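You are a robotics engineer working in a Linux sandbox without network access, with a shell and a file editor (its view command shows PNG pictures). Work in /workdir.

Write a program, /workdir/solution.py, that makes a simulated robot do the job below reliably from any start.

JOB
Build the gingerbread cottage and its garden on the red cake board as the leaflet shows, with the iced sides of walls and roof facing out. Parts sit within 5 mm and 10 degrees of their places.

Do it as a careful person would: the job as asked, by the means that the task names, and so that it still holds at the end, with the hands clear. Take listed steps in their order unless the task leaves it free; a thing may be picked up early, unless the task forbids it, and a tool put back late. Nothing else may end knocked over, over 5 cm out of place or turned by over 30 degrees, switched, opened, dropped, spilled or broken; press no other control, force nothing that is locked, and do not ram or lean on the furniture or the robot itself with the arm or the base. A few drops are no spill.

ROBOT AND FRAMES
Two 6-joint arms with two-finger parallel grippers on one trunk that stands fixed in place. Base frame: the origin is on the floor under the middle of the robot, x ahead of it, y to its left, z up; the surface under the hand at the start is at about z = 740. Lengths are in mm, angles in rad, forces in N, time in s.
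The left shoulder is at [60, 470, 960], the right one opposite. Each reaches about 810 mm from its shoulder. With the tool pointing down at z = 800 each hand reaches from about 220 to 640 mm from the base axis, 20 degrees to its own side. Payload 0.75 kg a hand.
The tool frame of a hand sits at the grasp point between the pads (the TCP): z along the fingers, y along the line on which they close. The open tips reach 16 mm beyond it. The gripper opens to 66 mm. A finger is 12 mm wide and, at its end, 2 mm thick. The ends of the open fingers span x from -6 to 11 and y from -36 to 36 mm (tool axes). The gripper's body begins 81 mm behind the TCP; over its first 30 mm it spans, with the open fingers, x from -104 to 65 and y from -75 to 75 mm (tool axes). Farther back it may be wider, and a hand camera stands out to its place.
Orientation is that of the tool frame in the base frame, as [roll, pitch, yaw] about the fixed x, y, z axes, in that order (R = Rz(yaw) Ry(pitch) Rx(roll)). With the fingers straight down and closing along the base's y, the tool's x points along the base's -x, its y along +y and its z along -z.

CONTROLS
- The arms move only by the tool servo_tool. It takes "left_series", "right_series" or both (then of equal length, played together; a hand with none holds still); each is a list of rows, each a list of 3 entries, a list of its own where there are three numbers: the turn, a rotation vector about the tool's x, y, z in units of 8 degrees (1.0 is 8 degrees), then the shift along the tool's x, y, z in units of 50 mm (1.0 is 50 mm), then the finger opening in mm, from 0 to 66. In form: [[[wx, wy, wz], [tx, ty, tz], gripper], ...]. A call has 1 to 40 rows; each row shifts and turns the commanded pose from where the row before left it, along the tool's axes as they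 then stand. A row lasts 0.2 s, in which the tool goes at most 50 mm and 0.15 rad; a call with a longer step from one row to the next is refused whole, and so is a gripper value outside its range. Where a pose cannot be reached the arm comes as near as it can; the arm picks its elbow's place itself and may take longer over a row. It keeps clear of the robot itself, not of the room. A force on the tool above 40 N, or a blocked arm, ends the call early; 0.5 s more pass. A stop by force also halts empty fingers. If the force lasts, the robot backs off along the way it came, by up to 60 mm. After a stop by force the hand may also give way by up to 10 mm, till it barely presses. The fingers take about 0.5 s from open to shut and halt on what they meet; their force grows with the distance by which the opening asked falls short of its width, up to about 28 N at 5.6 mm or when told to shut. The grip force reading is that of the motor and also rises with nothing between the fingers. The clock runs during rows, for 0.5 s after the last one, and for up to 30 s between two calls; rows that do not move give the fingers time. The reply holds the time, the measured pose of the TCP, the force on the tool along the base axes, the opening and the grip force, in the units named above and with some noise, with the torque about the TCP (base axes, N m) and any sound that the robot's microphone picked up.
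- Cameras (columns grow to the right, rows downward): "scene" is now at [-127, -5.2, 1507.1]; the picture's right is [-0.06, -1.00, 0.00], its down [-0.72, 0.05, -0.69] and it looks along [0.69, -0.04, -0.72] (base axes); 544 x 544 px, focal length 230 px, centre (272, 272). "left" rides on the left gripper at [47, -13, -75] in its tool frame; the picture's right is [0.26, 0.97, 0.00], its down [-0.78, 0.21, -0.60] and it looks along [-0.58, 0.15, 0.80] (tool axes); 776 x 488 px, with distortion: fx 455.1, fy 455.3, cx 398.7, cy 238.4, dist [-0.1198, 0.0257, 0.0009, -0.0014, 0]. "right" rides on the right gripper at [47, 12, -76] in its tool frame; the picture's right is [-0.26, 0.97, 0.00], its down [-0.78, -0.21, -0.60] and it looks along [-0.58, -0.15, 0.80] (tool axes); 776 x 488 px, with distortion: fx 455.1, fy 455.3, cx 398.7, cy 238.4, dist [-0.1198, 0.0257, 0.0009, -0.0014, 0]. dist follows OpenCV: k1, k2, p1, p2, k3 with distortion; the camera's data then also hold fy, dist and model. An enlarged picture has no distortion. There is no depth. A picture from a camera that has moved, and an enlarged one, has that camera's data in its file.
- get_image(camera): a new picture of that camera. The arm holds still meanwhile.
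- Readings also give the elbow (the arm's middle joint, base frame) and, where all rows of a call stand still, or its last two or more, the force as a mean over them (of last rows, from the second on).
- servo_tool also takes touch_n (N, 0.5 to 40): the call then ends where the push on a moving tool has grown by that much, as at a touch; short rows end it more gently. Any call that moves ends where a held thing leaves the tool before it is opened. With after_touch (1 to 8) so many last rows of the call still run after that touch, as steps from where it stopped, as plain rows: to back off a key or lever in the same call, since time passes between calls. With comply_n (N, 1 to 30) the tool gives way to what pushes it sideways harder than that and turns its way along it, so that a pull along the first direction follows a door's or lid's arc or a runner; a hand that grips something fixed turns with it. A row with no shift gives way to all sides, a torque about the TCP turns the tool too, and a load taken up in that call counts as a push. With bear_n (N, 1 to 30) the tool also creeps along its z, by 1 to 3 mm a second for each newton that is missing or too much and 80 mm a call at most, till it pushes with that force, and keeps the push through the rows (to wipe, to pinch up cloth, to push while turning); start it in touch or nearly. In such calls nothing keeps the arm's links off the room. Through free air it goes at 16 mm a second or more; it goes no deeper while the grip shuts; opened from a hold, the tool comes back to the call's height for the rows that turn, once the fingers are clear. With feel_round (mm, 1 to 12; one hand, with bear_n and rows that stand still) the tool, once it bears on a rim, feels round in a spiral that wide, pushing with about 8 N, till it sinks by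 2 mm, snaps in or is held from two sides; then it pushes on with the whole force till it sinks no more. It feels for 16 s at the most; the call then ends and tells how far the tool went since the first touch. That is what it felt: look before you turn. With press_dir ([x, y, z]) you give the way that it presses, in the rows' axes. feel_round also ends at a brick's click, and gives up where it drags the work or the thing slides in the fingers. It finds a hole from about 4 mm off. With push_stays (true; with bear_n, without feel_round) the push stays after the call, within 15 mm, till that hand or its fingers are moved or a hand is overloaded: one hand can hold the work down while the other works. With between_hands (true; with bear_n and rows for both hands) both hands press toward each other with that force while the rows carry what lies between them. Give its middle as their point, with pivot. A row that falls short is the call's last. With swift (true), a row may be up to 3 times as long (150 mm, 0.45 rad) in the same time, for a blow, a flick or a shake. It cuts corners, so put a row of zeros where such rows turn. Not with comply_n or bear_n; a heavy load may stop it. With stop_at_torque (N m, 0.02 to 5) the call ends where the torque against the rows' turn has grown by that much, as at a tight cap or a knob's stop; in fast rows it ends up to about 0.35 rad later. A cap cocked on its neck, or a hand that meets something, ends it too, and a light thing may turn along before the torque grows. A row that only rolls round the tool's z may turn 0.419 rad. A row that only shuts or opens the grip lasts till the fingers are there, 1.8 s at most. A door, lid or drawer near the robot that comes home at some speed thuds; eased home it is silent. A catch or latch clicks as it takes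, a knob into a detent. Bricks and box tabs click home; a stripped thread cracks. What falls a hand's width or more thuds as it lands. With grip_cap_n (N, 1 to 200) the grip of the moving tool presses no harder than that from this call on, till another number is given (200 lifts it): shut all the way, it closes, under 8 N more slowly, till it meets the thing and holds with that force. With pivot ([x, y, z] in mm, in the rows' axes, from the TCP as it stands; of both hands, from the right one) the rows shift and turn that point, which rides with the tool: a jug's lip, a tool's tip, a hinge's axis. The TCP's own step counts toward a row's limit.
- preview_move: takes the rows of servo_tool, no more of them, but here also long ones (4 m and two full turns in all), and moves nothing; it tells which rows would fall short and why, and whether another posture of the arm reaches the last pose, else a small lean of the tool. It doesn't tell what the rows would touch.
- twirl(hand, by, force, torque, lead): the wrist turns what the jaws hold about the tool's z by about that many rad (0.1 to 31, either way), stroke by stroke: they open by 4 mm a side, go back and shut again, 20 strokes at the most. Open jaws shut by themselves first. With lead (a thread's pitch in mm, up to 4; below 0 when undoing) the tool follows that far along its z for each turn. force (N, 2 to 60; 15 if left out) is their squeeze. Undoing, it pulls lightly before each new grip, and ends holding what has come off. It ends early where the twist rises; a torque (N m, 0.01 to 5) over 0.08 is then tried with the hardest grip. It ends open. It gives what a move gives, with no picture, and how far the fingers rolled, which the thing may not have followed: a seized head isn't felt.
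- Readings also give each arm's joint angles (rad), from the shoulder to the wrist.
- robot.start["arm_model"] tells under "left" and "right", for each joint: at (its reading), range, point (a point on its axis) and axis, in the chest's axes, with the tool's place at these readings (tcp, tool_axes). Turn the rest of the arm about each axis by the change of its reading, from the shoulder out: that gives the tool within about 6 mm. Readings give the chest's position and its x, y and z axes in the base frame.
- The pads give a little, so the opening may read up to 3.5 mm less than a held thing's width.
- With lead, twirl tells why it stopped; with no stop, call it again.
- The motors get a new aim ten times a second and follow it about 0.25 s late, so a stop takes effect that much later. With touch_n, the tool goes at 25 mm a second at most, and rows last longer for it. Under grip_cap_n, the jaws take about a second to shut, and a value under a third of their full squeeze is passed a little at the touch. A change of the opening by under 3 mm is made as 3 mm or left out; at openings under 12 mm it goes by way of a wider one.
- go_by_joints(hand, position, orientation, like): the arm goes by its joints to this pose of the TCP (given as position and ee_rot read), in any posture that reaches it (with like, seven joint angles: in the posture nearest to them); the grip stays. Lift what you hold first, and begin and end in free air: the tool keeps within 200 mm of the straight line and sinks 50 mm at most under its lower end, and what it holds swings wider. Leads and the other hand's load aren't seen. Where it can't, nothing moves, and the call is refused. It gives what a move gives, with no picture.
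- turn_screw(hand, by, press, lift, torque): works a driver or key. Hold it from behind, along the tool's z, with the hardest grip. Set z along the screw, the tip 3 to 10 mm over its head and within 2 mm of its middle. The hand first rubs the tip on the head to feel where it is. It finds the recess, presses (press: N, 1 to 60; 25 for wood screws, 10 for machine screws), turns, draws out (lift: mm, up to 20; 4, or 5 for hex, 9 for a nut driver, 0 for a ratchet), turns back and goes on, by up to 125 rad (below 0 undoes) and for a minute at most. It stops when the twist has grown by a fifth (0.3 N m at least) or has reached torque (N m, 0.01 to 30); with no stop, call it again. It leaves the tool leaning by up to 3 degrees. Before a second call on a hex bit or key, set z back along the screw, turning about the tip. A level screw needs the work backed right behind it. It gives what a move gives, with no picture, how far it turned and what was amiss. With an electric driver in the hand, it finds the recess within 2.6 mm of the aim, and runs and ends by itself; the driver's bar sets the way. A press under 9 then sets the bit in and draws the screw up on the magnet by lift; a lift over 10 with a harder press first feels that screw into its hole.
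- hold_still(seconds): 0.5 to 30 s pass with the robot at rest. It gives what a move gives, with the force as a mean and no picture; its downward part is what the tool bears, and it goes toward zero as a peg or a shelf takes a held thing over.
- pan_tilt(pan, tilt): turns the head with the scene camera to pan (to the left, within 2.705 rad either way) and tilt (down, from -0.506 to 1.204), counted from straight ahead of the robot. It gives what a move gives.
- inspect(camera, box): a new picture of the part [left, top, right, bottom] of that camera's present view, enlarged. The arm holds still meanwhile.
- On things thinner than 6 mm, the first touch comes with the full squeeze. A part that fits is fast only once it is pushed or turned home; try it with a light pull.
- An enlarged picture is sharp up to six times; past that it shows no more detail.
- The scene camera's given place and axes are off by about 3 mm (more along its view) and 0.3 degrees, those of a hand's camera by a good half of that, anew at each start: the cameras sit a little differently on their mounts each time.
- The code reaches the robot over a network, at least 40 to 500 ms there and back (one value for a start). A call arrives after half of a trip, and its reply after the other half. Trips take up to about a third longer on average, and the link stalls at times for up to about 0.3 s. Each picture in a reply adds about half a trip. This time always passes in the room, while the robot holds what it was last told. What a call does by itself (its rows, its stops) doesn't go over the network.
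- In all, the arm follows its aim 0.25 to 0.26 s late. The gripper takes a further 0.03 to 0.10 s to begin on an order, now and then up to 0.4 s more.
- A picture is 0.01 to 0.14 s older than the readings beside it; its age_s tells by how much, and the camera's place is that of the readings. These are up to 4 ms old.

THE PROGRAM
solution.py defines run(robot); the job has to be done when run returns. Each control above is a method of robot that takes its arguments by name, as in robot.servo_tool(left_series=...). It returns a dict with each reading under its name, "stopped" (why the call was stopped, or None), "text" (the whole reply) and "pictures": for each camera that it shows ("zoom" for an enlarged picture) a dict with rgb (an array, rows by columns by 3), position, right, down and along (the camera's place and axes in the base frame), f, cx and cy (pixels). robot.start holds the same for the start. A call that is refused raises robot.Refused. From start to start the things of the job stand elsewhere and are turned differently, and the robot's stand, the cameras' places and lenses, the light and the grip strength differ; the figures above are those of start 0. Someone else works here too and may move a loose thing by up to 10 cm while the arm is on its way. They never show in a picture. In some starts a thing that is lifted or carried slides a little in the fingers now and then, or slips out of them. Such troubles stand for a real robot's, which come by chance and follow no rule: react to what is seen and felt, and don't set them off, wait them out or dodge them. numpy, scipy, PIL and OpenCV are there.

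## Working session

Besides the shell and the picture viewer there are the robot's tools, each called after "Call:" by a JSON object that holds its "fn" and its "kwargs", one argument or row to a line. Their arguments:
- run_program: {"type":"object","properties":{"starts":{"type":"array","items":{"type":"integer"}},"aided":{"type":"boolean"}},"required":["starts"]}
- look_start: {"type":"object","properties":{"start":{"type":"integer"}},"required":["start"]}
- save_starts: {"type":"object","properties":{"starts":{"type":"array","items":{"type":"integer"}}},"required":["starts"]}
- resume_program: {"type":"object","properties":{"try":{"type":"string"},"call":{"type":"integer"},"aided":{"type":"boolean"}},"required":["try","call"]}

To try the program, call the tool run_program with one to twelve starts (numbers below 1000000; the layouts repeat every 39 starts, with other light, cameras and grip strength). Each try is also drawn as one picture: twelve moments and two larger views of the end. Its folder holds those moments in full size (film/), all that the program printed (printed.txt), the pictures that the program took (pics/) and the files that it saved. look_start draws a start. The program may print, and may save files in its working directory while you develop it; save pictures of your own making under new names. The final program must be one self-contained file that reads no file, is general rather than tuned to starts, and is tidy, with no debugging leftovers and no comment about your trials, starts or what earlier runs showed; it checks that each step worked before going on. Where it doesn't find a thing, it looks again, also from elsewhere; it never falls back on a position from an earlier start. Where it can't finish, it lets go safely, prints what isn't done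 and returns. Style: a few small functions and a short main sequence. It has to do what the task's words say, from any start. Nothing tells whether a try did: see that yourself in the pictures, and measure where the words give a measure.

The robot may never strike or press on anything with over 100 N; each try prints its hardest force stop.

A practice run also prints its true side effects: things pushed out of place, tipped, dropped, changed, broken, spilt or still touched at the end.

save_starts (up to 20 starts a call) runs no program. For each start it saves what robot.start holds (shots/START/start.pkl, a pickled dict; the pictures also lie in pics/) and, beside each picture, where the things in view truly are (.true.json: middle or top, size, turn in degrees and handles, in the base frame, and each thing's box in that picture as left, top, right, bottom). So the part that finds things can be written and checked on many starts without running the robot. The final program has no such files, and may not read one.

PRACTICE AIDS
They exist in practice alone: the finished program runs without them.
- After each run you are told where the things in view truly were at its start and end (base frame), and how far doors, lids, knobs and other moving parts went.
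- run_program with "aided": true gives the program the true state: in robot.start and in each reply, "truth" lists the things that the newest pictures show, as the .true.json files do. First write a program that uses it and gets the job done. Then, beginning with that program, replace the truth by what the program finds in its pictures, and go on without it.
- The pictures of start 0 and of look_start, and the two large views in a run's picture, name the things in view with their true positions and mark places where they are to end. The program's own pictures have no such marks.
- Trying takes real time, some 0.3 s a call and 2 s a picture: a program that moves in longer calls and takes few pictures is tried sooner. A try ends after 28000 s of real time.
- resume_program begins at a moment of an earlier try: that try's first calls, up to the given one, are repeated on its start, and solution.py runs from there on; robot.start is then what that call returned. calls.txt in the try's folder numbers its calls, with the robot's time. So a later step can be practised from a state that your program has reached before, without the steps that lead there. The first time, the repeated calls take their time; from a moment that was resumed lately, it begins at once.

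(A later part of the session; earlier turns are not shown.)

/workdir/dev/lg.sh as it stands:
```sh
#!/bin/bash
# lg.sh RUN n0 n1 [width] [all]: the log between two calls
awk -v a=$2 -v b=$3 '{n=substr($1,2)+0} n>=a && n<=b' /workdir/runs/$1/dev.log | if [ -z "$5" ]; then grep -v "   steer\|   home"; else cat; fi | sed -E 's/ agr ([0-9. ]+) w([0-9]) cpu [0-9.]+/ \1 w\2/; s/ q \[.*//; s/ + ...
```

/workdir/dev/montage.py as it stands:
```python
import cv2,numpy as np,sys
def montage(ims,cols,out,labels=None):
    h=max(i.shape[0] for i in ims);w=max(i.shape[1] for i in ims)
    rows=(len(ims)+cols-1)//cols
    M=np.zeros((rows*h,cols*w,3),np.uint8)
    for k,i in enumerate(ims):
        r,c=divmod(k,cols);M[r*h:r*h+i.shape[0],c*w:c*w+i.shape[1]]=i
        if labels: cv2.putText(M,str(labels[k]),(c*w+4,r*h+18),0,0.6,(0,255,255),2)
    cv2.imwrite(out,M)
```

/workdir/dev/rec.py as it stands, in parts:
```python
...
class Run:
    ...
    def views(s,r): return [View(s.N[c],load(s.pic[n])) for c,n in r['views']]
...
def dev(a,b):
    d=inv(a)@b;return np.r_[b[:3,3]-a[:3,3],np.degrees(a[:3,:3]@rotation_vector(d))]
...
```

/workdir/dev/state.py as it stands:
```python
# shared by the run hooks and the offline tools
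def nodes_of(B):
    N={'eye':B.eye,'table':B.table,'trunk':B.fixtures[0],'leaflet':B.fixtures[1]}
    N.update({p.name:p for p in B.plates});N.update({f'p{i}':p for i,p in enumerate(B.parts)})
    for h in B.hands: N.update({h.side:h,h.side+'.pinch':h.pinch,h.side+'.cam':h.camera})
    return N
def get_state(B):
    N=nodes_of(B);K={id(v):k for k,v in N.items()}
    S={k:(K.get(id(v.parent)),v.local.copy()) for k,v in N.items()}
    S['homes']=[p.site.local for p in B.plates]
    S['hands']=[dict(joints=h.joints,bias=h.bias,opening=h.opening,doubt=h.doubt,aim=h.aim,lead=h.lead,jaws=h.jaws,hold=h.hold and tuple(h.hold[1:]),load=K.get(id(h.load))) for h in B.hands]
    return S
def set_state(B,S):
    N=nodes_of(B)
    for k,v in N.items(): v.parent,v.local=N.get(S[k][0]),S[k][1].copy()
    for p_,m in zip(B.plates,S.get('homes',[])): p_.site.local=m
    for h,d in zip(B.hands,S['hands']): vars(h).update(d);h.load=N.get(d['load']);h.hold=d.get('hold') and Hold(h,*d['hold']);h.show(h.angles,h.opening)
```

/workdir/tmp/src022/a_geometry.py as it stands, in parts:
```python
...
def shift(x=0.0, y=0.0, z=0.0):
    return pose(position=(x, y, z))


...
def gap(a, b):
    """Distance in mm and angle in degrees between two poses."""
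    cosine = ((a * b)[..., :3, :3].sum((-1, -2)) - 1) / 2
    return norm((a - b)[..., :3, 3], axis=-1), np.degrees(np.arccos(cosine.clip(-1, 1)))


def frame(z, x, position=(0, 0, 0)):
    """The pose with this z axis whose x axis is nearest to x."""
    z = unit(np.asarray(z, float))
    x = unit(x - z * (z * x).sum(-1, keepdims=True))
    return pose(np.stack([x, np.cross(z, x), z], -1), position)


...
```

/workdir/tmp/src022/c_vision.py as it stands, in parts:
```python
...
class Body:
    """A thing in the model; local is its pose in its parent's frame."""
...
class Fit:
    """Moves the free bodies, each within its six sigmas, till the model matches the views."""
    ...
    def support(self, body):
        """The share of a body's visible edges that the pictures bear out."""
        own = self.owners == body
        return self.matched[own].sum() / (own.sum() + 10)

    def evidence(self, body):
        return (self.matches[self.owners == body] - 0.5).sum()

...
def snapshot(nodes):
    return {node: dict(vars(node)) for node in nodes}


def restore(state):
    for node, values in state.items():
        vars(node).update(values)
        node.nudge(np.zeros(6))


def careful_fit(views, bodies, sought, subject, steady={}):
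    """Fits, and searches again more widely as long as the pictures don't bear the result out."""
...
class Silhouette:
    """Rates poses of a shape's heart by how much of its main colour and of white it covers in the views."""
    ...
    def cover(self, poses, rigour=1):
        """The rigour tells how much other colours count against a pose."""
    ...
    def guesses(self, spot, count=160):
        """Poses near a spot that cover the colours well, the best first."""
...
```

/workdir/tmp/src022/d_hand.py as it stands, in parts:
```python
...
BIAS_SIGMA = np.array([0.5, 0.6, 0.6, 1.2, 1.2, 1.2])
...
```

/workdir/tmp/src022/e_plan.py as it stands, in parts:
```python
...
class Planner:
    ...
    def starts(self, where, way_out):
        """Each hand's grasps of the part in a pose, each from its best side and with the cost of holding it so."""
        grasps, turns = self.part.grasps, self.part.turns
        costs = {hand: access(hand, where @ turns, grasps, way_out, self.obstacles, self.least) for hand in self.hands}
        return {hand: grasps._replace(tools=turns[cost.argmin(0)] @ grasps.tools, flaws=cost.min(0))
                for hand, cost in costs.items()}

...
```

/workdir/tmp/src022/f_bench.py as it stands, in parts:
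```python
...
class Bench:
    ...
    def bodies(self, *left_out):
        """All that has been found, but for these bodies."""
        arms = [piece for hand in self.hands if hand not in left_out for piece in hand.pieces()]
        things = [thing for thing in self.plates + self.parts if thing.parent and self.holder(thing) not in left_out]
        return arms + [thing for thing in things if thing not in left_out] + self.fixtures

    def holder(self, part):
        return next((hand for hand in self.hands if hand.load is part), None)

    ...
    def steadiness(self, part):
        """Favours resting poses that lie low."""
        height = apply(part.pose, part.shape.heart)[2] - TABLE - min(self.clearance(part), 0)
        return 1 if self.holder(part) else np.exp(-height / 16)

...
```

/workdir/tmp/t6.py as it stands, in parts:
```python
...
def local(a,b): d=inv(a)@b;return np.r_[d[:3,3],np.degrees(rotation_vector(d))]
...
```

```bash
cd /workdir; dev/lg.sh 022_start40 327 1400 150 | grep -v "^[0-9]* fit\|misfit\|travel" | head -150
```

```text
368 SETBACK ease_in the lollipop has caught on its way in
368 SETBACK the lollipop has caught on its way in
372 identify lollipop False at [524.2 -323.9 829.4] tilt 1 on pinch cpu 11.5 est-true [2.2 -4.9 -0.6] tilt 6 lollipop
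372 SETBACK the lollipop is not to be found
376 identify lollipop False at [524.2 -323.9 829.4] tilt 1 on pinch cpu 8.3 est-true [2.2 -5.9 -2.6] tilt 6 lollipop
376 SETBACK the lollipop is not to be found
380 identify lollipop False at [524.2 -323.9 829.4] tilt 1 on pinch cpu 9.2 est-true [2.2 -5.9 -2.6] tilt 6 lollipop
380 SETBACK the lollipop is not to be found
380 set_down right
382 let_go right
387 plate board at [534. -85.3] off home [0. 0. 0. 0. -0. -0.]
388 plate rack at [531.1 202.5] off home [-0.1 0. -0. 0.1 0. -0. ]
389 plate tray at [525.3 -375.7] off home [-0. 0. 0.1 0. -0.1 0.1]
393 identify lollipop True at [513.1 -417. 768.8] tilt 107 on tray cpu 5.4 est-true [0.1 0. 1.8] tilt 106 lollipop
393 plan lollipop right cost 0.8 pad [0. 0. 52.5] w 21 STOPOVER [387.7 -360.3 753.6] [0.9 -0.5 0.2] cpu 11.1
393 pick_up lollipop
419 shut right 17.8
422 plan lollipop right cost 0.3 pad [1.1 -0.2 52.4] w 21 STOPOVER [387.5 -360.4 753.7] [0.9 -0.5 0.2] cpu 14.5
422 ease_in lollipop right site
444 let_go right
453 plate board at [534. -85.3] off home [0. 0. 0. 0. -0. 0.]
454 plate rack at [531.1 202.5] off home [-0.1 0. -0. 0.1 0. -0. ]
455 plate tray at [525.3 -375.7] off home [0. 0. 0.1 0. -0.1 0.1]
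456 plan lollipop right cost 0.8 pad [0. 0. 52.5] w 21 cpu 4.4
456 pick_up lollipop
483 shut right 18.2
486 plan lollipop right cost 0.0 pad [0.5 -1.1 52.8] w 21 cpu 0.1
486 ease_in lollipop right site
551 SETBACK ease_in the lollipop has caught on its way in
551 SETBACK the lollipop has caught on its way in
555 identify lollipop False at [524.7 -322.9 829.8] tilt 1 on pinch cpu 15.7 est-true [1.7 -1.9 -0.2] tilt 8 lollipop
555 SETBACK the lollipop is not to be found
559 identify lollipop False at [524.7 -322.9 829.8] tilt 1 on pinch cpu 17.0 est-true [2.7 -2.9 -3.2] tilt 8 lollipop
559 SETBACK the lollipop is not to be found
562 plate board at [534. -85.3] off home [0. -0. -0. 0. -0. -0.]
562 drag board
563 !! ['heard: thud']
575 shut right 43.8
585 let_go right
589 plate board at [444.3 -83.4] off home [-89.7 1.9 -0. 0. 0. 0.4]
590 plan side wall left cost 1.9 pad [9.4 0. 57.1] w 6.0 cpu 2.2
590 pick_up side wall
605 shut left 4.5
608 plan side wall left cost 0.1 pad [8.8 0.3 57.2] w 6.0 cpu 0.1
608 ease_in side wall left site
631 let_go left
637 ===== 0 side wall 77s [0.3 0.2 0.5 1.3 -0.1 0.4]
638 plan side wall left cost 5.1 pad [9.4 0. 52.2] w 6.0 -> pad [-56.1 0. 26.6] cpu 2.0
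639 pick_up side wall
654 shut left 4.2
657 plan side wall left cost 4.2 pad [11.1 0.1 52.8] w 6.0 -> pad [-8.4 0. 57.1] cpu 1.6
657 hand_over side wall
684 shut right 3.8
684 let_go left
695 identify side wall False at [353.4 -40.2 848. ] tilt 27 on pinch cpu 16.0 est-true [11.4 1.8 -5. ] tilt 27 gingerbread side wall
695 SETBACK the side wall is not to be found
699 identify side wall False at [353.4 -40.2 848. ] tilt 27 on pinch cpu 17.2 est-true [10.4 1.8 -5. ] tilt 27 gingerbread side wall
699 SETBACK the side wall is not to be found
703 identify side wall False at [353.4 -40.2 848. ] tilt 27 on pinch cpu 18.1 est-true [10.4 1.8 -5. ] tilt 27 gingerbread side wall
703 SETBACK the side wall is not to be found
707 identify side wall True at [357.6 -77.5 821.8] tilt 52 on pinch cpu 15.7 est-true [14.6 -35.5 -31.2] tilt 27 gingerbread side wall
707 plan side wall right cost 7.5 pad [-68.9 2.1 62.6] w 6.0 -> pad [9.4 0. 13.8] cpu 6.3
708 hand_over side wall
711 SETBACK hand_over the side wall is not where it was thought to be
711 SETBACK the side wall is not where it was thought to be
711 set_down right
713 let_go right
717 plate board at [444.3 -83.4] off home [-89.7 1.9 -0. 0. 0. 0.4]
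718 plate rack at [531.1 202.5] off home [-0.1 0. -0. 0.1 0.1 -0. ]
719 plate tray at [525.2 -375.6] off home [-0.1 0.1 0.1 0. -0.2 0.1]
724 identify side wall True at [536.1 -363.1 777.9] tilt 90 on tray cpu 8.3 est-true [0.1 -0.1 1.9] tilt 90 gingerbread side wall
724 plan side wall right cost 12.7 pad [56.8 -2.9 49. ] w 16.3 -> pad [-8.4 0. 19.7] cpu 5.0
724 pick_up side wall
753 shut right 14.5
756 plan side wall right cost 6.8 pad [55.8 -8.3 46. ] w 16.3 -> pad [9.4 0. 19.7] cpu 1.9
756 hand_over side wall
791 shut left 4.0
791 let_go right
795 plan side wall left cost 3.6 pad [9.7 -0.1 21. ] w 6.0 -> pad [-8.4 0. 46.3] cpu 1.3
796 hand_over side wall
819 shut right 3.8
819 let_go left
823 plan side wall right cost 0.0 pad [-9.8 -0.4 46.6] w 6.0 cpu 0.0
824 ease_in side wall right site
845 let_go right
851 ===== 1 side wall 483s [0.2 0.8 -0.6 1.2 0.5 -0.6]
854 plate rack at [531.1 202.5] off home [-0.1 0.1 -0. 0.1 0.1 -0. ]
854 drag rack
874 shut left 19.0
884 let_go left
888 plate rack at [433.5 202. ] off home [-97.7 -0.5 -0.1 0.2 0. 0.8]
889 plan door gable left cost 1.2 pad [-9.4 0. 83.3] w 6.0 cpu 2.1
889 pick_up door gable
905 shut left 5.0
908 plan door gable left cost 0.0 pad [-9.3 0.1 84.4] w 6.0 cpu 0.0
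908 ease_in door gable left site
959 let_go left
965 ===== 2 door gable 114s [1.1 0.5 0.3 0. -0.5 -0. ]
966 plan window gable left cost 5.6 pad [10.4 0. 82.3] w 6.0 -> pad [-27.3 0. 70.4] cpu 2.0
967 pick_up window gable
981 shut left 4.5
984 plan window gable left cost 4.3 pad [9.7 -0.6 82.3] w 6.0 -> pad [-29.3 0. 78.3] cpu 1.1
984 hand_over window gable
1010 shut right 4.0
1010 let_go left
1014 plan window gable right cost 0.0 pad [-30.4 -0.4 78.6] w 6.0 cpu 0.0
1015 ease_in window gable right site
1048 let_go right
1054 ===== 3 window gable 167s [0.9 0.7 -0.5 0. -0.5 0.6]
1055 plan door left cost 1.2 pad [-3.4 0. 28.3] w 6 STOPOVER [340.9 12.8 751.7] [-0. 0. 1.] cpu 5.5
1056 pick_up door
1073 shut left 5.2
1076 plan door left cost 0.0 pad [2.8 0.4 28.4] w 6 STOPOVER [340.9 12.8 751.7] [-0. 0. 1.] cpu 4.8
1076 ease_in door left site
1096 let_go left
1102 plan door right cost 1.2 pad [3.4 -0. 28.3] w 6 cpu 3.2
1103 pick_up door
1122 shut right 5.0
1125 plan door right cost 0.0 pad [-3.1 0.1 28.6] w 6 cpu 0.0
1125 ease_in door right site
1147 let_go right
1156 plate board at [444.2 -83.3] off home [-89.7 2. -0. 0. 0. 0.4]
1157 plate rack at [434.1 203. ] off home [-97. 0.6 -0.1 0.2 -0.1 0.3]
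1158 plate tray at [525.4 -375.6] off home [0. 0. 0.1 0. -0.2 0.1]
1159 ===== 4 door 204s [0.8 -0.9 -1. -1.1 -1.1 -0.5]
1160 plan roof panel right cost 4.9 pad [60. 0. 67.3] w 6.0 cpu 2.6
1160 pick_up roof panel
1171 shut right 4.2
1174 plan roof panel right cost 0.2 pad [60.8 -0. 69.1] w 6.0 cpu 0.0
1174 ease_in roof panel right site
1195 let_go right
1201 ===== 5 roof panel 83s [1.9 1.4 -1.5 -0.4 -0.4 0.1]
1202 relaxed (0.5,)
1202 relaxed (1.5,)
1202 plan roof panel left cost 9.0 pad [10.4 0. 66.3] w 6.0 -> pad [57.3 -2.9 46.7] cpu 17.5
1203 pick_up roof panel
1218 shut left 4.5
1221 plan roof panel left cost 4.9 pad [13.2 -0.1 78.6] w 6.0 -> pad [-56.1 0. 67.3] cpu 0.2
1221 hand_over roof panel
1243 shut right 3.8
1243 let_go left
1247 relaxed (0.5,)
1247 relaxed (1.5,)
1247 plan roof panel right cost 3.8 pad [-56.2 -0.4 68.1] w 6.0 -> pad [-27.3 0. 72.2] STOPOVER [458.4 180.3 752. ] [-0. -0. 1.] cpu 65.4
1248 hand_over roof panel
1269 shut left 3.2
1269 let_go right
1273 relaxed (0.5,)
1273 relaxed (1.5,)
1273 plan roof panel left cost 8.9 pad [-27.7 -0.7 72. ] w 6.0 -> pad [-57.3 -2.9 48.7] cpu 34.8
```

```bash
cd /workdir; dev/lg.sh 022_start40 657 712 300 all; python dev/rec.py 022_start40 post 3 0.7 683 689 691 695
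```

```text
657 fit side wall sup 0.78 0.87 0.83 w1 moved [0.8 1.3 -1.5 -0. -0.7 -0.9] left [0.3 -0.3 -0.9 -0.1 0.2 -0.1] left.pinch [1.1 -0. 1.4 -1.1 0.2 0.3] est-true [-1.2 0.1 -0.8] tilt 1
657 plan side wall left cost 4.2 pad [11.1 0.1 52.8] w 6.0 -> pad [-8.4 0. 57.1] cpu 1.6
657 hand_over side wall
658 travel left to [359.4 -25.7 880. ] z [-4. -6. -7.] left [-1.2 1.4 -0.8 0.4 -0.2 -0.5]
660 fit side wall sup 0.62 0.86 0.76 w1 moved [0.3 0.9 -1.9 1.7 0.7 0.8] left [-0.2 0.9 -0.6 1. 0.7 1.2] left.pinch [-0.9 0.1 0.7 -0.8 -0.1 -0. ] est-true [-1.3 -1.4 -1.7] tilt 27
662 travel right to [287.2 -25.8 925.6] z [7. -1. -7.] left [-1.4 2.5 -0.6 -0.5 -0.7 0.6]
665 fit side wall sup 0.59 0.87 0.74 0.77 w1 moved [-0.6 0.5 1.6 0.4 0.1 -1. ] right [-0.8 1. -3.1 -0.4 -0.1 -0.5] left [-0.1 -0.2 0.7 0.1 -0.2 0. ] left.pinch [0.8 0. -0.9 -0.9 0.6 0.4] est-true [-1.5 -0.8 0. ] tilt 27
666 steer right [24.6 -5.9 -19.2 0.8 0.9 -0.8] left [-1.5 1.1 0.5 0.5 -0.1 0.1] calls 1
667 home right left [-0.2 -0.6 0.7 0.1 -0.1 0. ] calls 2
670 fit side wall sup 0.40 0.82 0.72 0.70 w1 moved [0.1 0.8 0.7 -0. 1.3 -1.2] right [0.1 -0.2 0.3 -0. -0. 0. ] left [0.1 0.4 0.3 0. 0. -0. ] left.pinch [-0.3 -0.1 -0.5 -0.6 1.6 0.2] est-true [-1.5 -1.3 1.1] tilt 27
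671 steer right [16.2 -0.6 -16.4 -0.5 1.6 -0.4] left [-0.9 -0.4 -1.3 -0. 0.1 0.1] calls 1
672 home right left [0. 0.3 0.3 0.2 -0.1 -0.1] calls 2
675 fit side wall sup 0.35 0.60 0.68 0.61 w1 moved [0.5 -1.1 -0.8 0.2 -0.8 0.5] right [0.6 0.1 0.8 0.1 0.1 0. ] left [-0.4 -0.2 0.4 0.1 -0.2 -0.1] left.pinch [-0.9 -0.5 0.9 0.2 -0.8 -0.2] est-true [-1. -2.3 0.4] tilt 27
679 home right left [-0.1 -1. -0.3 -0.4 2. -0.7] calls 4
682 fit side wall sup 0.32 0.59 0.73 0.58 w1 moved [0.9 -0.2 -0.4 -0. 0.4 -0.1] right [-0. 0.2 -0. -0. -0. 0. ] left [0.3 0.1 0. -0. -0. -0.1] left.pinch [-0.9 -0.3 0.2 -0. 0.4 -0.2] est-true [-0.5 -2. -1.2] tilt 26
684 shut right 3.8
684 let_go left
686 steer left [24.7 29.2 39.5 -0. 0. -0. ] left [1. 1. 4.8 -0. -0.4 -0. ] calls 1
688 fit side wall sup 0.34 0.54 0.73 w2 moved [7.9 0. -3.6 0.1 -1. 2.2] right [0.4 0.6 -0.1 -0.1 0. -0.1] right.pinch [-2.3 -1.4 7.3 -0.7 -2. -1.5] est-true [4.9 -0.5 -2.4] tilt 27
690 fit side wall sup 0.35 0.58 0.73 w3 moved [7. 1.1 -0.9 0.3 -1.6 3.9] right [0.5 0.7 -0.2 -0. -0. -0.1] right.pinch [-3. -1.6 4.2 -1.4 -3.2 -2.6] est-true [11.4 1.8 -4. ] tilt 27
692 travel left to [439.5 4.9 989.3] z [-3. -8. -5.] left [-2.1 0.5 -5.1 0.2 0.1 -0.5]
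695 fit board sup 0.70 0.59 0.58 0.67 w1 moved [0. 0. 0. -0. 0. 0.] left [2.6 -1.1 -1.3 -0.4 0.4 0.4] right [-0.1 -0.4 0.2 -0. 0. 0.1] 
695 identify side wall False at [353.4 -40.2 848. ] tilt 27 on pinch cpu 16.0 est-true [11.4 1.8 -5. ] tilt 27 gingerbread side wall
695 SETBACK the side wall is not to be found
696 travel left to [495.2 61.6 1035.3] z [-3. -9. -4.] left [1.1 1. 4.9 -0.2 -0.1 0.1]
699 fit board sup 0.76 0.61 0.68 0.68 w1 moved [0. 0. 0. -0. 0. 0.] left [0.4 -2.9 2.3 -0.1 -0. 0.2] right [-0.4 -0.1 -0.1 0. 0.1 -0. ] 
699 identify side wall False at [353.4 -40.2 848. ] tilt 27 on pinch cpu 17.2 est-true [10.4 1.8 -5. ] tilt 27 gingerbread side wall
699 SETBACK the side wall is not to be found
700 travel left to [318. 110.7 908.9] z [-4. -8. -4.] left [1. -0.8 -0.6 0.3 0.2 0.3]
703 fit board sup 0.77 0.64 0.63 0.67 w1 moved [0. 0. 0. -0. 0. 0.] left [-7.4 9. -2.5 0.6 -0.1 -0.1] right [0.2 -0. -0.1 -0. -0. 0. ] 
703 identify side wall False at [353.4 -40.2 848. ] tilt 27 on pinch cpu 18.1 est-true [10.4 1.8 -5. ] tilt 27 gingerbread side wall
703 SETBACK the side wall is not to be found
704 travel left to [375.9 118.2 951.5] z [-6. -4. -7.] left [-0. 0.7 2.5 -0.7 -0. -0.2]
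707 fit board sup 0.70 0.60 0.68 0.67 w1 moved [0. 0. 0. -0. 0. 0.] left [-1.1 -4. 2.1 -0.8 0.3 -0.6] right [-0.2 -0.2 0.1 -0. -0. 0. ] 
707 identify side wall True at [357.6 -77.5 821.8] tilt 52 on pinch cpu 15.7 est-true [14.6 -35.5 -31.2] tilt 27 gingerbread side wall
707 plan side wall right cost 7.5 pad [-68.9 2.1 62.6] w 6.0 -> pad [9.4 0. 13.8] cpu 6.3
708 travel left to [300. 470. 1010.] z [-0. -0. -10.] left [4. -2.4 -4.4 -1.2 0. -0.8]
708 hand_over side wall
709 travel right to [417.6 -46.7 884.5] z [-0. 9. -4.] left [-0.1 -0.9 -3. -0.8 0.7 -0.7]
711 fit side wall sup 0.09 0.62 0.62 w1 moved [3.1 -1.7 -6.3 -3.4 -1.4 -0.8] right [1.8 -2.4 0.4 -0.3 -0.8 -0.5] right.pinch [-2.2 -0.2 0.7 0.4 -3.1 -0.5] est-true [-25.2 42.7 -4.5] tilt 108
711 SETBACK hand_over the side wall is not where it was thought to be
711 SETBACK the side wall is not where it was thought to be
711 set_down right
712 travel right to [528.1 -415.3 832.5] z [-1. 8. -6.] left [-3.4 3.1 0. 0.9 0.1 0.1]
```

View /workdir/tmp/a.png

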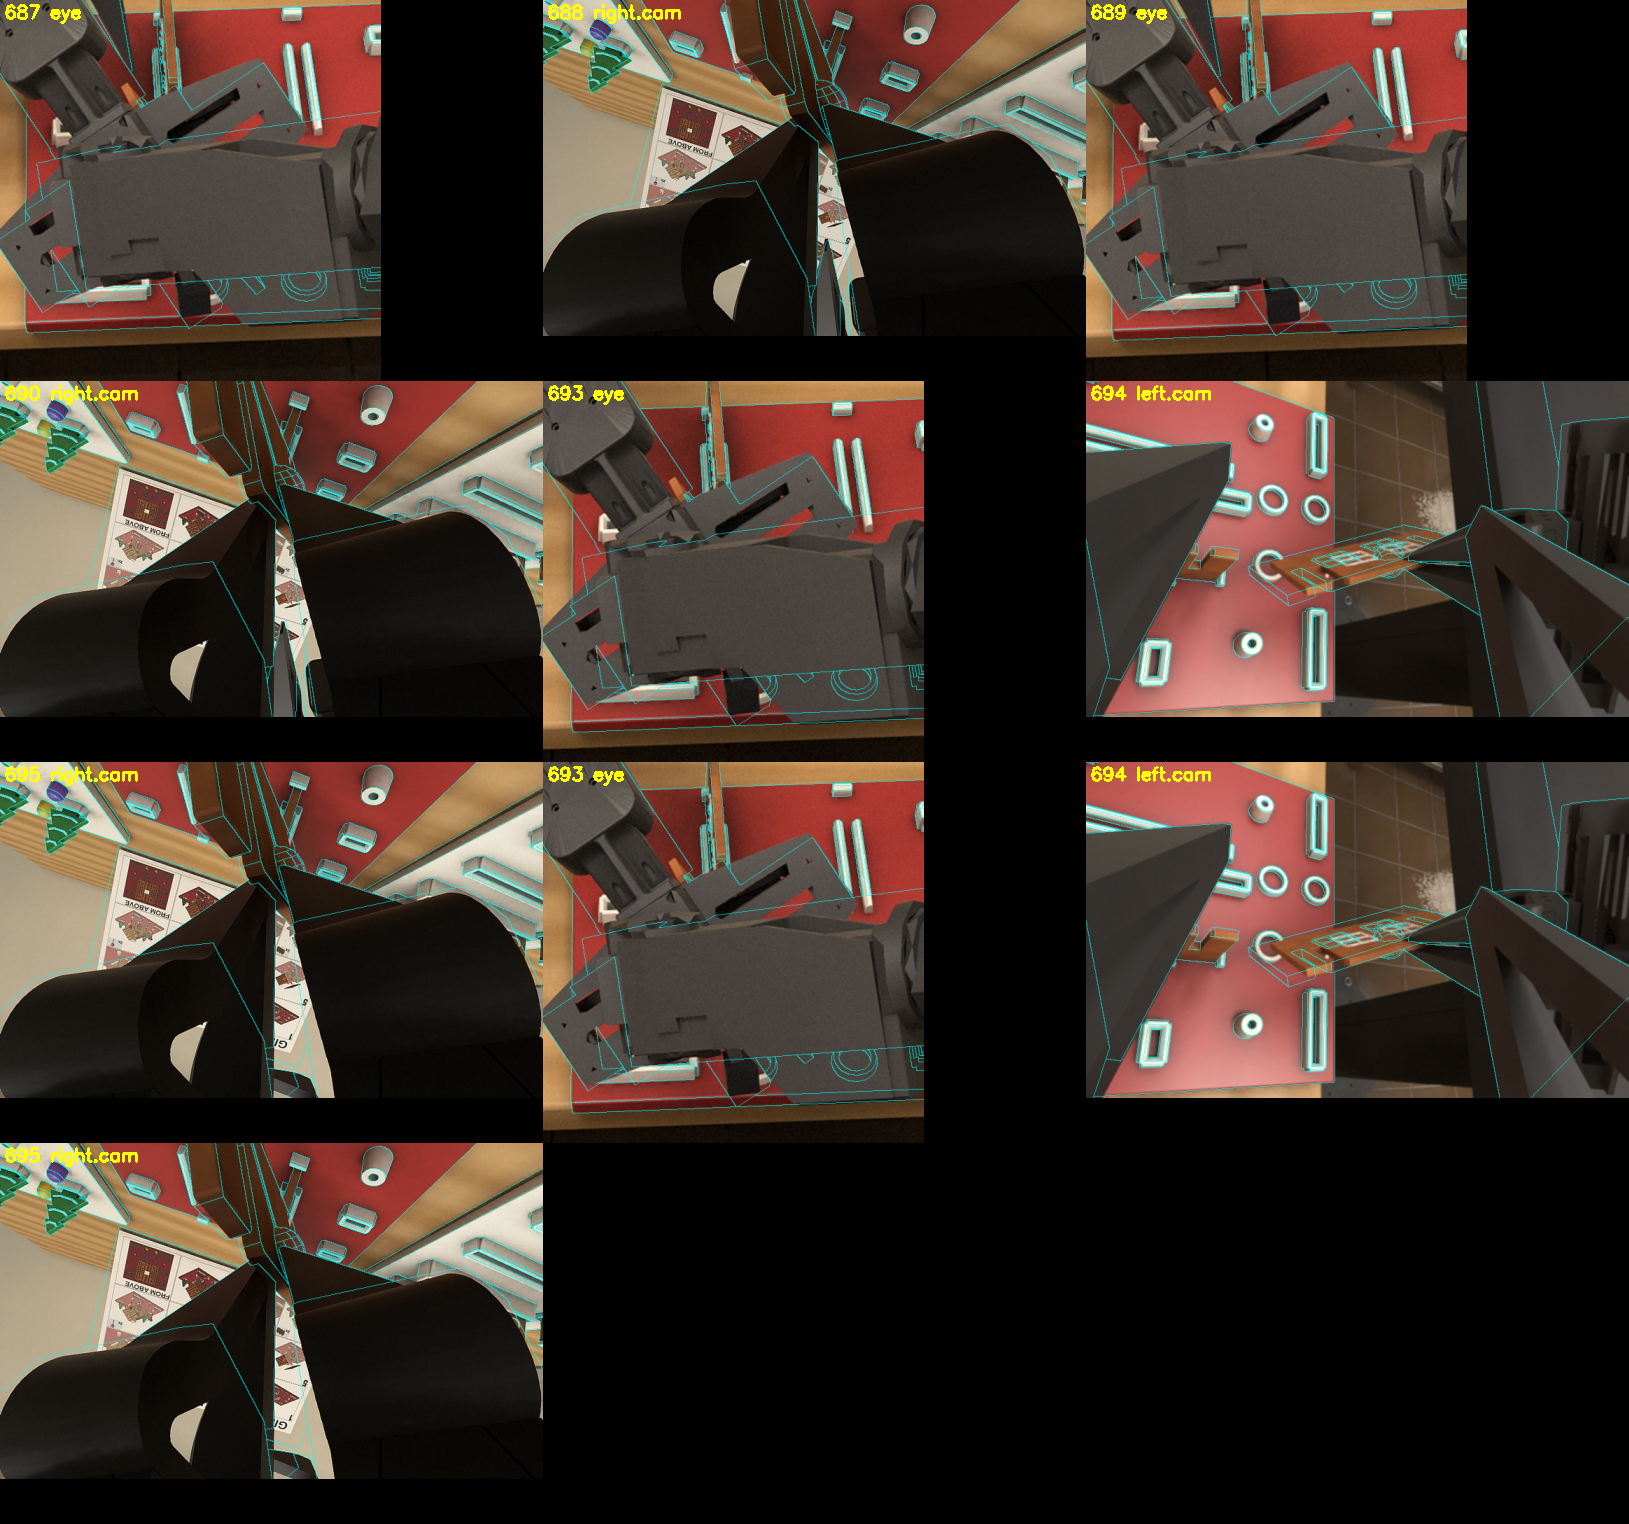

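```bash
cd /workdir; ls dev; cat dev/lib.py | head -60; cat dev/state.py; cat > tmp/id1.py <<'E'
import sys;sys.path.insert(0,'/workdir/dev')
argv=sys.argv;sys.argv=argv[:1]
from rec import *
R=Run(argv[1])
for n in argv[2:]:
    r=[x for x in R.fits if x['n']==int(n) and x.get('what')=='identify'][0]
    set_state(R.B,r['pre']);V=R.views(r);B=R.B;part=R.N[r['subject']]
    print('holder',B.holder(part),part.parent.name)
    hands=[v.camera.parent for v in V[1:]]
    careful_fit(V,B.bodies(part),{h:h.doubt*BIAS_SIGMA for h in hands},B.board)
    heart,pivot=shift(*part.shape.heart),Body('pivot');former=part.pose
    sil=Silhouette(V,B.bodies(part),part.shape);found,starts=sil.guesses(r['spot']),[former@heart]
    for guess in [frame(Z, found[0, :3, 0], found[0, :3, 3]), *found]:
        d,g=gap(guess @ part.turns[:, None], np.array(starts))
        if len(starts) < 30 and ((d > 8) | (g > 22)).all(): starts.append(guess)
    part.parent,part.local=pivot,inv(heart);H={h:0.3*BIAS_SIGMA for h in hands};before=snapshot(H)
    for pivot.local in starts[:8]:
        restore(before);s=pivot.local
        fit=Fit(V,B.bodies(),{pivot:(2,2,2,6,6,6)},H,rough=(8,4)[part.is_round:])
        print(n,dev(former@heart,s),dev(former@heart,pivot.local),'ev %.1f cover %.3f sup %.2f steady %.2f'%(fit.evidence(part),sil.cover(pivot.local[None],0.7)[0],fit.support(part),B.steadiness(part)))
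E
python tmp/id1.py 022_start40 695 190
```

```text
ba.py
ba2.py
base.py
bench.py
bench2.py
build.py
crop.py
descents.py
e1.py
e2.py
e3.py
e4.py
e5.py
endpics.py
ends.py
f1.py
fake.py
forces.py
g1.py
g2.py
g3.py
g4.py
gf.py
hooks.py
idt.py
jr.py
k2.py
kin.py
layouts.pkl
layouts.py
lg.sh
lib.py
mont.py
montage.py
multi.py
params.json
pl.py
press.py
pt.py
pt2.py
pt3.py
pt4.py
pt5.py
pts.py
rec.py
rel.py
seg.sh
seq.py
shuts.py
state.py
sub.py
tilts.py
tip.py
vt.py
x1.py
x2.py
x3.py
x4.py
x5.py
import os
for k in('OMP_NUM_THREADS','OPENBLAS_NUM_THREADS'): os.environ[k]='1'
# loads src/*.py into one namespace with tunable parameters
import glob,json,os,sys,pickle,time
import numpy as np,cv2
sys.path.insert(0,'/workdir/dev')
from montage import montage
from vt import load,tagged
PF='/workdir/dev/params.json'
PARAMS=json.load(open(PF)) if os.path.exists(PF) else {}
DEFAULTS={}
def p(name,v): DEFAULTS.setdefault(name,v);return PARAMS.get(name,v)
def source(which='abcdefgh'): return ''.join(open(f).read() for f in sorted(glob.glob('/workdir/src/*.py')) if os.path.basename(f)[0] in which)
def use(ns,which='abc'): ns['p']=p;exec(compile(source(which),'src','exec'),ns)
def campose(c): 
    M=np.eye(4);U,_,V=np.linalg.svd(np.array([c['right'],c['down'],c['along']]).T);M[:3,:3]=U@V;M[:3,3]=c['position'];return M
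def overlay(view,bodies,zoom=1,crop=None):
    import copy
    v=copy.copy(view);v.focal=view.focal*zoom;v.centre=view.centre*zoom;v.size=view.size*zoom
    keys,colours,owners=v.render(bodies,1);c=colours[keys&0xFFFF]
    im=cv2.resize(view.rgb,None,fx=zoom,fy=zoom,interpolation=cv2.INTER_CUBIC)[...,::-1].copy()
    o=owners[keys&0xFFFF]
    e=np.zeros(keys.shape,bool);e[:-1]|=(np.abs(c[1:]-c[:-1]).max(2)>14)|(o[1:]!=o[:-1]);e[:,:-1]|=(np.abs(c[:,1:]-c[:,:-1]).max(2)>14)|(o[:,1:]!=o[:,:-1])
    im[e]=(im[e]*.3+np.array([255,255,0])*.7).astype(np.uint8)
    return im
# shared by the run hooks and the offline tools
def nodes_of(B):
    N={'eye':B.eye,'table':B.table,'trunk':B.fixtures[0],'leaflet':B.fixtures[1]}
    N.update({p.name:p for p in B.plates});N.update({f'p{i}':p for i,p in enumerate(B.parts)})
    for h in B.hands: N.update({h.side:h,h.side+'.pinch':h.pinch,h.side+'.cam':h.camera})
    return N
def get_state(B):
    N=nodes_of(B);K={id(v):k for k,v in N.items()}
    S={k:(K.get(id(v.parent)),v.local.copy()) for k,v in N.items()}
    S['homes']=[p.site.local for p in B.plates]
    S['hands']=[dict(joints=h.joints,bias=h.bias,opening=h.opening,doubt=h.doubt,aim=h.aim,lead=h.lead,jaws=h.jaws,hold=h.hold and tuple(h.hold[1:]),load=K.get(id(h.load))) for h in B.hands]
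    return S
def set_state(B,S):
    N=nodes_of(B)
    for k,v in N.items(): v.parent,v.local=N.get(S[k][0]),S[k][1].copy()
    for p_,m in zip(B.plates,S.get('homes',[])): p_.site.local=m
    for h,d in zip(B.hands,S['hands']): vars(h).update(d);h.load=N.get(d['load']);h.hold=d.get('hold') and Hold(h,*d['hold']);h.show(h.angles,h.opening)
holder <rec.Hand object at 0x7f97be0a6490> pinch
695 [ 0.  0.  0.  0. -0. -0.] [-2.2  1.1  1.9 -0.2 -1.6  1.2] ev -92.0 cover 0.081 sup 0.31 steady 1.00
695 [-227.5 -115.3   37.5   11.1  -36.4 -159.2] [-227.5 -115.3   37.5   11.1  -36.4 -159.2] ev -23.1 cover 0.113 sup 0.00 steady 1.00
695 [-227.5 -115.3   37.5  -83.6  135.1   54. ] [-227.5 -115.3   37.5  -83.6  135.1   54. ] ev 0.0 cover 0.369 sup 0.00 steady 1.00
695 [-224.8 -115.5   27.   -89.5  131.4   53.8] [-224.8 -115.5   27.   -89.5  131.4   53.8] ev -8.9 cover 0.367 sup 0.00 steady 1.00
695 [-226.9 -115.8   25.7  -32.5  119.2   54. ] [-226.9 -115.8   25.8  -32.5  119.2   54. ] ev -14.1 cover 0.365 sup 0.00 steady 1.00
695 [-215.8 -104.8   28.7  -34.   117.6   47.6] [-216.  -104.4   28.6  -38.3  117.8   46.7] ev -8.8 cover 0.354 sup 0.07 steady 1.00
695 [-214.8 -124.5   32.5   89.3   16.2   19.8] [-214.7 -124.5   32.6   89.3   16.2   19.8] ev -10.3 cover 0.363 sup 0.00 steady 1.00
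695 [-215.4 -117.9   35.6  -47.2  125.1   53.1] [-215.4 -117.9   35.7  -47.2  125.1   53.1] ev -17.9 cover 0.358 sup 0.00 steady 1.00
holder <rec.Hand object at 0x7f97be0a6490> pinch
190 [ 0.  0.  0. -0. -0. -0.] [-0.3  0.3 -0.1  0.4  2.8 -0.4] ev 1.0 cover -0.128 sup 0.53 steady 1.00
190 [ -36.1  -20.7   22.7   -0.2   -0.3 -133.9] [ -35.8  -20.6   24.9    2.9   -0.  -134. ] ev -119.2 cover -0.045 sup 0.02 steady 1.00
190 [-36.1 -20.7  22.7 -63.3 165.5  24.3] [-36.  -20.7  21.4 -63.9 165.8  28.6] ev -96.8 cover 0.108 sup 0.06 steady 1.00
190 [ -59.    -1.5   37.8  -31.7 -165.1   -4.1] [ -58.9   -1.3   37.6  -31.9 -165.8   -2.3] ev -123.9 cover 0.109 sup 0.05 steady 1.00
190 [-35.9 -10.6  24.2 -36.3 168.2  22.8] [-35.9 -10.6  24.2 -36.4 168.2  22.8] ev -106.9 cover 0.109 sup 0.00 steady 1.00
190 [-33.  -31.8  19.3 -65.3 163.8  25.4] [-33.  -31.7  19.1 -66.2 164.7  23.5] ev -92.4 cover 0.109 sup 0.06 steady 1.00
190 [-43.7 -14.4  23.1 -64.4 157.9   5. ] [-43.7 -14.4  23.1 -64.4 157.9   5. ] ev -96.6 cover 0.107 sup 0.00 steady 1.00
190 [ -27.3  -20.2   19.3 -153.9  -40.8   -6.9] [ -27.   -20.1   18.9 -154.4  -40.9   -6.7] ev -94.2 cover 0.104 sup 0.05 steady 1.00
```

```bash
cd /workdir; dev/lg.sh 022_start40 1273 1500 150 | grep -v "^[0-9]* fit\|travel" | head -70; python dev/rec.py 022_start40 post 2 1.2 1201 1202 1246 1272; grep -h "plan roof panel" runs/022*/dev.log | grep -o "plan.*" | cut -c1-120
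```

```text
1273 relaxed (0.5,)
1273 relaxed (1.5,)
1273 plan roof panel left cost 8.9 pad [-27.7 -0.7 72. ] w 6.0 -> pad [-57.3 -2.9 48.7] cpu 34.8
1274 hand_over roof panel
1306 shut right 14.8
1306 let_go left
1310 relaxed (1.5,)
1310 plan roof panel right cost 0.7 pad [-56.3 -3.2 50. ] w 15.5 cpu 5.2
1311 ease_in roof panel right site
1325 misfit h 23.4 max 24.3 aside 2.7
1332 misfit h 15.8 max 16.0 aside 1.0
1332 misfit h 15.8 max 16.0 aside 1.0
1336 misfit h 5.7 max 7.4 aside 2.2
1340 misfit h 5.5 max 8.3 aside 1.8
1344 misfit h 5.0 max 7.7 aside 2.1
1352 misfit h 18.4 max 18.8 aside 1.1
1356 misfit h 18.1 max 18.8 aside 0.7
1359 misfit h 17.7 max 18.4 aside 0.5
1359 misfit h 17.7 max 18.4 aside 0.5
1363 misfit h 3.6 max 4.4 aside 0.6
1367 misfit h 3.1 max 4.1 aside 0.9
1371 misfit h 1.5 max 3.9 aside 5.4
1380 misfit h 21.6 max 23.8 aside 2.3
1385 misfit h 16.1 max 17.0 aside 1.8
1389 misfit h 16.3 max 17.8 aside 1.5
1393 misfit h 15.8 max 16.6 aside 1.2
1393 misfit h 15.8 max 16.6 aside 1.2
1397 misfit h 6.7 max 8.6 aside 2.6
1401 misfit h 5.7 max 8.2 aside 3.0
1405 misfit h 6.3 max 8.1 aside 3.5
1407 SETBACK ease_in the roof panel has caught on its way in
1407 SETBACK the roof panel has caught on its way in
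1411 identify roof panel False at [493.4 -141.5 866.8] tilt 50 on pinch cpu 13.1 est-true [15.4 -0.5 0.8] tilt 50 gingerbread roof panel
1411 SETBACK the roof panel is not to be found
1415 identify roof panel True at [555.3 -304.9 814.3] tilt 139 on pinch cpu 20.4 est-true [-39.7 -4.9 26.3] tilt 0 tree cookie
1415 plan roof panel right cost 4.8 pad [162.5 62.7 -72.5] w 15.5 -> pad [-56.1 0. 63.3] cpu 1.0
1416 hand_over roof panel
1425 SETBACK hand_over the roof panel is not where it was thought to be
1425 SETBACK the roof panel is not where it was thought to be
1431 identify roof panel True at [363.8 -19.4 874. ] tilt 82 on pinch cpu 12.7 est-true [-2.2 -0.4 4. ] tilt 118 gingerbread roof panel
1431 plan roof panel right cost 4.7 pad [1.9 1.1 3.6] w 15.5 -> pad [-56.1 0. 63.3] cpu 0.2
1432 hand_over roof panel
1456 shut left 0.0
1458 SETBACK hand_over the fingers missed the roof panel
1458 SETBACK the fingers missed the roof panel
1458 set_down right
1460 let_go right
1465 plate board at [444.5 -82.9] off home [-89.5 2.4 -0.1 0.1 0. 0.5]
1466 plate rack at [434.3 203.3] off home [-96.9 0.8 -0.1 0.3 -0.2 0.4]
1467 plate tray at [525.4 -375.6] off home [0.1 0.1 0.1 0. -0.1 0. ]
1471 identify roof panel False at [398.2 -322.5 768.2] tilt 98 on tray cpu 10.0 est-true [-4.8 2.5 9.2] tilt 88 gingerbread roof panel
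1476 identify roof panel False at [-127. 53.4 16.9] tilt 97 on None cpu 4.8 est-true [-374. 531.4 10.9] tilt 82 lollipop
1480 identify roof panel False at [-127. 53.4 16.9] tilt 97 on None cpu 10.3 est-true [-374. 531.4 10.9] tilt 82 lollipop
1484 identify roof panel True at [406.8 -322.9 773.5] tilt 69 on tray cpu 10.9 est-true [3.8 2.1 14.5] tilt 88 gingerbread roof panel
1484 plan roof panel right cost 10.1 pad [-57.3 2.9 46.7] w 15.5 -> pad [-56.1 0. 63.3] cpu 5.7
1484 pick_up roof panel
1489 SETBACK pick_up the roof panel is not where it was thought to be
1489 SETBACK the roof panel is not where it was thought to be
1491 plate board at [444.6 -82.7] off home [-89.4 2.5 -0.1 0.2 0. 0.5]
1492 plate rack at [434.2 203.1] off home [-96.9 0.7 -0.1 0.4 -0.2 0.3]
1493 plate tray at [525.2 -375.6] off home [-0.1 0. 0.2 0. -0.2 0.1]
1497 identify roof panel False at [407. -318.3 773.2] tilt 73 on tray cpu 10.9 est-true [4. 6.7 14.2] tilt 88 gingerbread roof panel
plan roof panel right cost 4.9 pad [60.   0.  67.3] w 6.0   cpu 2.6
plan roof panel right cost 0.2 pad [60.8 -0.  69.1] w 6.0   cpu 0.0
plan roof panel left cost 9.0 pad [10.4  0.  66.3] w 6.0 -> pad [57.3 -2.9 46.7]  cpu 17.5
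plan roof panel left cost 4.9 pad [13.2 -0.1 78.6] w 6.0 -> pad [-56.1   0.   67.3]  cpu 0.2
plan roof panel right cost 3.8 pad [-56.2  -0.4  68.1] w 6.0 -> pad [-27.3   0.   72.2] STOPOVER [458.4 180.3 752. ] [-0
plan roof panel left cost 8.9 pad [-27.7  -0.7  72. ] w 6.0 -> pad [-57.3  -2.9  48.7]  cpu 34.8
plan roof panel right cost 0.7 pad [-56.3  -3.2  50. ] w 15.5   cpu 5.2
plan roof panel right cost 4.8 pad [162.5  62.7 -72.5] w 15.5 -> pad [-56.1   0.   63.3]  cpu 1.0
plan roof panel right cost 4.7 pad [1.9 1.1 3.6] w 15.5 -> pad [-56.1   0.   63.3]  cpu 0.2
plan roof panel right cost 10.1 pad [-57.3   2.9  46.7] w 15.5 -> pad [-56.1   0.   63.3]  cpu 5.7
plan roof panel right cost 10.1 pad [-57.3   3.7  45.7] w 15.5 -> pad [-56.1   0.   63.3]  cpu 5.1
plan roof panel right cost 10.0 pad [-57.3   3.7  45.7] w 15.5 -> pad [-56.1   0.   63.3]  cpu 5.2
plan roof panel right cost 5.4 pad [52.2 25.6 78.9] w 15.5 -> pad [-56.1   0.   63.3]  cpu 0.5
plan roof panel right cost 10.4 pad [-57.3  -2.9  46.7] w 15.5 -> pad [-56.1   0.   63.3]  cpu 7.5
plan roof panel right cost 10.3 pad [-57.3  -2.9  46.7] w 15.5 -> pad [-56.1   0.   63.3]  cpu 8.0
plan roof panel right cost 10.2 pad [-57.3  -2.9  46.7] w 15.5 -> pad [-56.1   0.   63.3]  cpu 7.1
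plan roof panel right cost 4.2 pad [60.   0.  67.3] w 6.0   cpu 2.0
plan roof panel right cost 0.3 pad [59.2  0.3 65.2] w 6.0   cpu 0.0
plan roof panel left cost 5.3 pad [13.4  0.  67.3] w 6.0 -> pad [-56.1   0.   67.3]  cpu 3.1
plan roof panel left cost 5.0 pad [14.  -0.2 68.7] w 6.0 -> pad [-56.1   0.   67.3]  cpu 0.4
plan roof panel right cost 0.4 pad [-57.1  -0.6  68. ] w 6.0   cpu 0.0
plan roof panel left cost 5.4 pad [-56.1   0.   67.3] w 6.0 -> pad [-9.4  0.  72.2]  cpu 2.3
plan roof panel left cost 4.1 pad [-57.6  -0.3  66.7] w 6.0 -> pad [-9.4  0.  72.2]  cpu 0.5
plan roof panel right cost 0.4 pad [-10.4   0.4  74.5] w 6.0   cpu 0.0
plan roof panel left cost 4.2 pad [-60.    0.   67.3] w 6.0   cpu 2.3
plan roof panel left cost 0.2 pad [-60.9  -0.2  64.5] w 6.0   cpu 0.0
plan roof panel left cost 4.4 pad [60.   0.  67.3] w 6.0   cpu 1.5
plan roof panel left cost 0.2 pad [60.8  0.  66.6] w 6.0   cpu 0.0
plan roof panel left cost 4.2 pad [-60.    0.   67.3] w 6.0   cpu 2.1
plan roof panel left cost 0.2 pad [-59.9  -0.4  66.9] w 6.0   cpu 0.0
plan roof panel left cost 4.8 pad [-51.1   0.   71.2] w 6.0 -> pad [-9.4  0.  72.2]  cpu 1.7
plan roof panel left cost 3.8 pad [-52.   -0.5  70.5] w 6.0 -> pad [-9.4  0.  72.2]  cpu 0.4
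plan roof panel right cost 0.1 pad [-10.1  -0.7  73.8] w 6.0   cpu 0.0
plan roof panel left cost 3.0 pad [-56.1   0.   67.3] w 6.0   cpu 2.4
plan roof panel left cost 0.4 pad [-56.9  -0.2  65.6] w 6.0   cpu 0.0
plan roof panel left cost 4.3 pad [60.   0.  67.3] w 6.0   cpu 2.0
plan roof panel left cost 0.5 pad [58.5 -0.4 67.9] w 6.0   cpu 0.0
plan roof panel left cost 3.0 pad [-56.1   0.   67.3] w 6.0   cpu 2.5
plan roof panel left cost 0.5 pad [-55.6  -0.3  66.7] w 6.0   cpu 0.0
plan roof panel left cost 4.7 pad [-47.1   0.   71.2] w 6.0 -> pad [-9.4  0.  72.2]  cpu 2.2
plan roof panel left cost 4.0 pad [-48.2  -0.4  70.1] w 6.0 -> pad [-9.4  0.  72.2]  cpu 0.4
plan roof panel right cost 0.2 pad [-10.2   0.6  72.8] w 6.0   cpu 0.0
plan roof panel left cost 4.2 pad [-60.    0.   67.3] w 6.0   cpu 2.5
plan roof panel left cost 0.1 pad [-61.7  -0.1  66.4] w 6.0   cpu 0.0
plan roof panel left cost 5.4 pad [-56.1   0.   67.3] w 6.0 -> pad [10.4  0.  66.3]  cpu 2.1
plan roof panel left cost 3.7 pad [-55.4   0.3  66.7] w 6.0 -> pad [13.4  0.  67.3]  cpu 2.0
plan roof panel right cost 0.0 pad [12.6 -0.7 65.8] w 6.0   cpu 0.0
plan roof panel left cost 4.2 pad [-60.    0.   67.3] w 6.0   cpu 2.2
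plan roof panel left cost 0.0 pad [-66.1  -0.2  88.3] w 6.0  STOPOVER [422.9 276.8 752.2] [0. 0. 1.] cpu 7.1
plan roof panel left cost 4.2 pad [-60.    0.   67.3] w 6.0   cpu 2.3
plan roof panel left cost 0.2 pad [-59.2  -0.3  67.5] w 6.0   cpu 0.0
plan roof panel right cost 4.5 pad [60.   0.  67.3] w 6.0   cpu 2.3
plan roof panel right cost 0.4 pad [59.5  0.2 66.2] w 6.0   cpu 0.0
plan roof panel left cost 2.9 pad [-56.1   0.   63.3] w 6.0   cpu 2.3
plan roof panel left cost 0.4 pad [-56.8  -0.8  62.3] w 6.0   cpu 0.0
plan roof panel right cost 4.6 pad [60.   0.  67.3] w 6.0   cpu 1.2
plan roof panel right cost 0.4 pad [59.8  0.5 66. ] w 6.0   cpu 0.0
plan roof panel left cost 4.2 pad [-60.    0.   67.3] w 6.0   cpu 2.2
plan roof panel left cost 0.2 pad [-60.3  -0.5  66. ] w 6.0   cpu 0.0
plan roof panel right cost 4.4 pad [60.   0.  67.3] w 6.0   cpu 2.4
plan roof panel right cost 0.4 pad [59.9  0.3 67.5] w 6.0   cpu 0.0
plan roof panel left cost 5.2 pad [-60.    0.   47.5] w 6.0   cpu 2.5
plan roof panel left cost 1.4 pad [-59.2  -1.   47.4] w 6.0   cpu 0.0
plan roof panel left cost 4.3 pad [60.   0.  67.3] w 6.0   cpu 1.9
plan roof panel left cost 0.3 pad [60.1 -0.3 66.6] w 6.0   cpu 0.0
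plan roof panel left cost 4.2 pad [-60.    0.   67.3] w 6.0   cpu 2.3
plan roof panel left cost 0.2 pad [-60.7  -0.7  67.4] w 6.0   cpu 0.0
```

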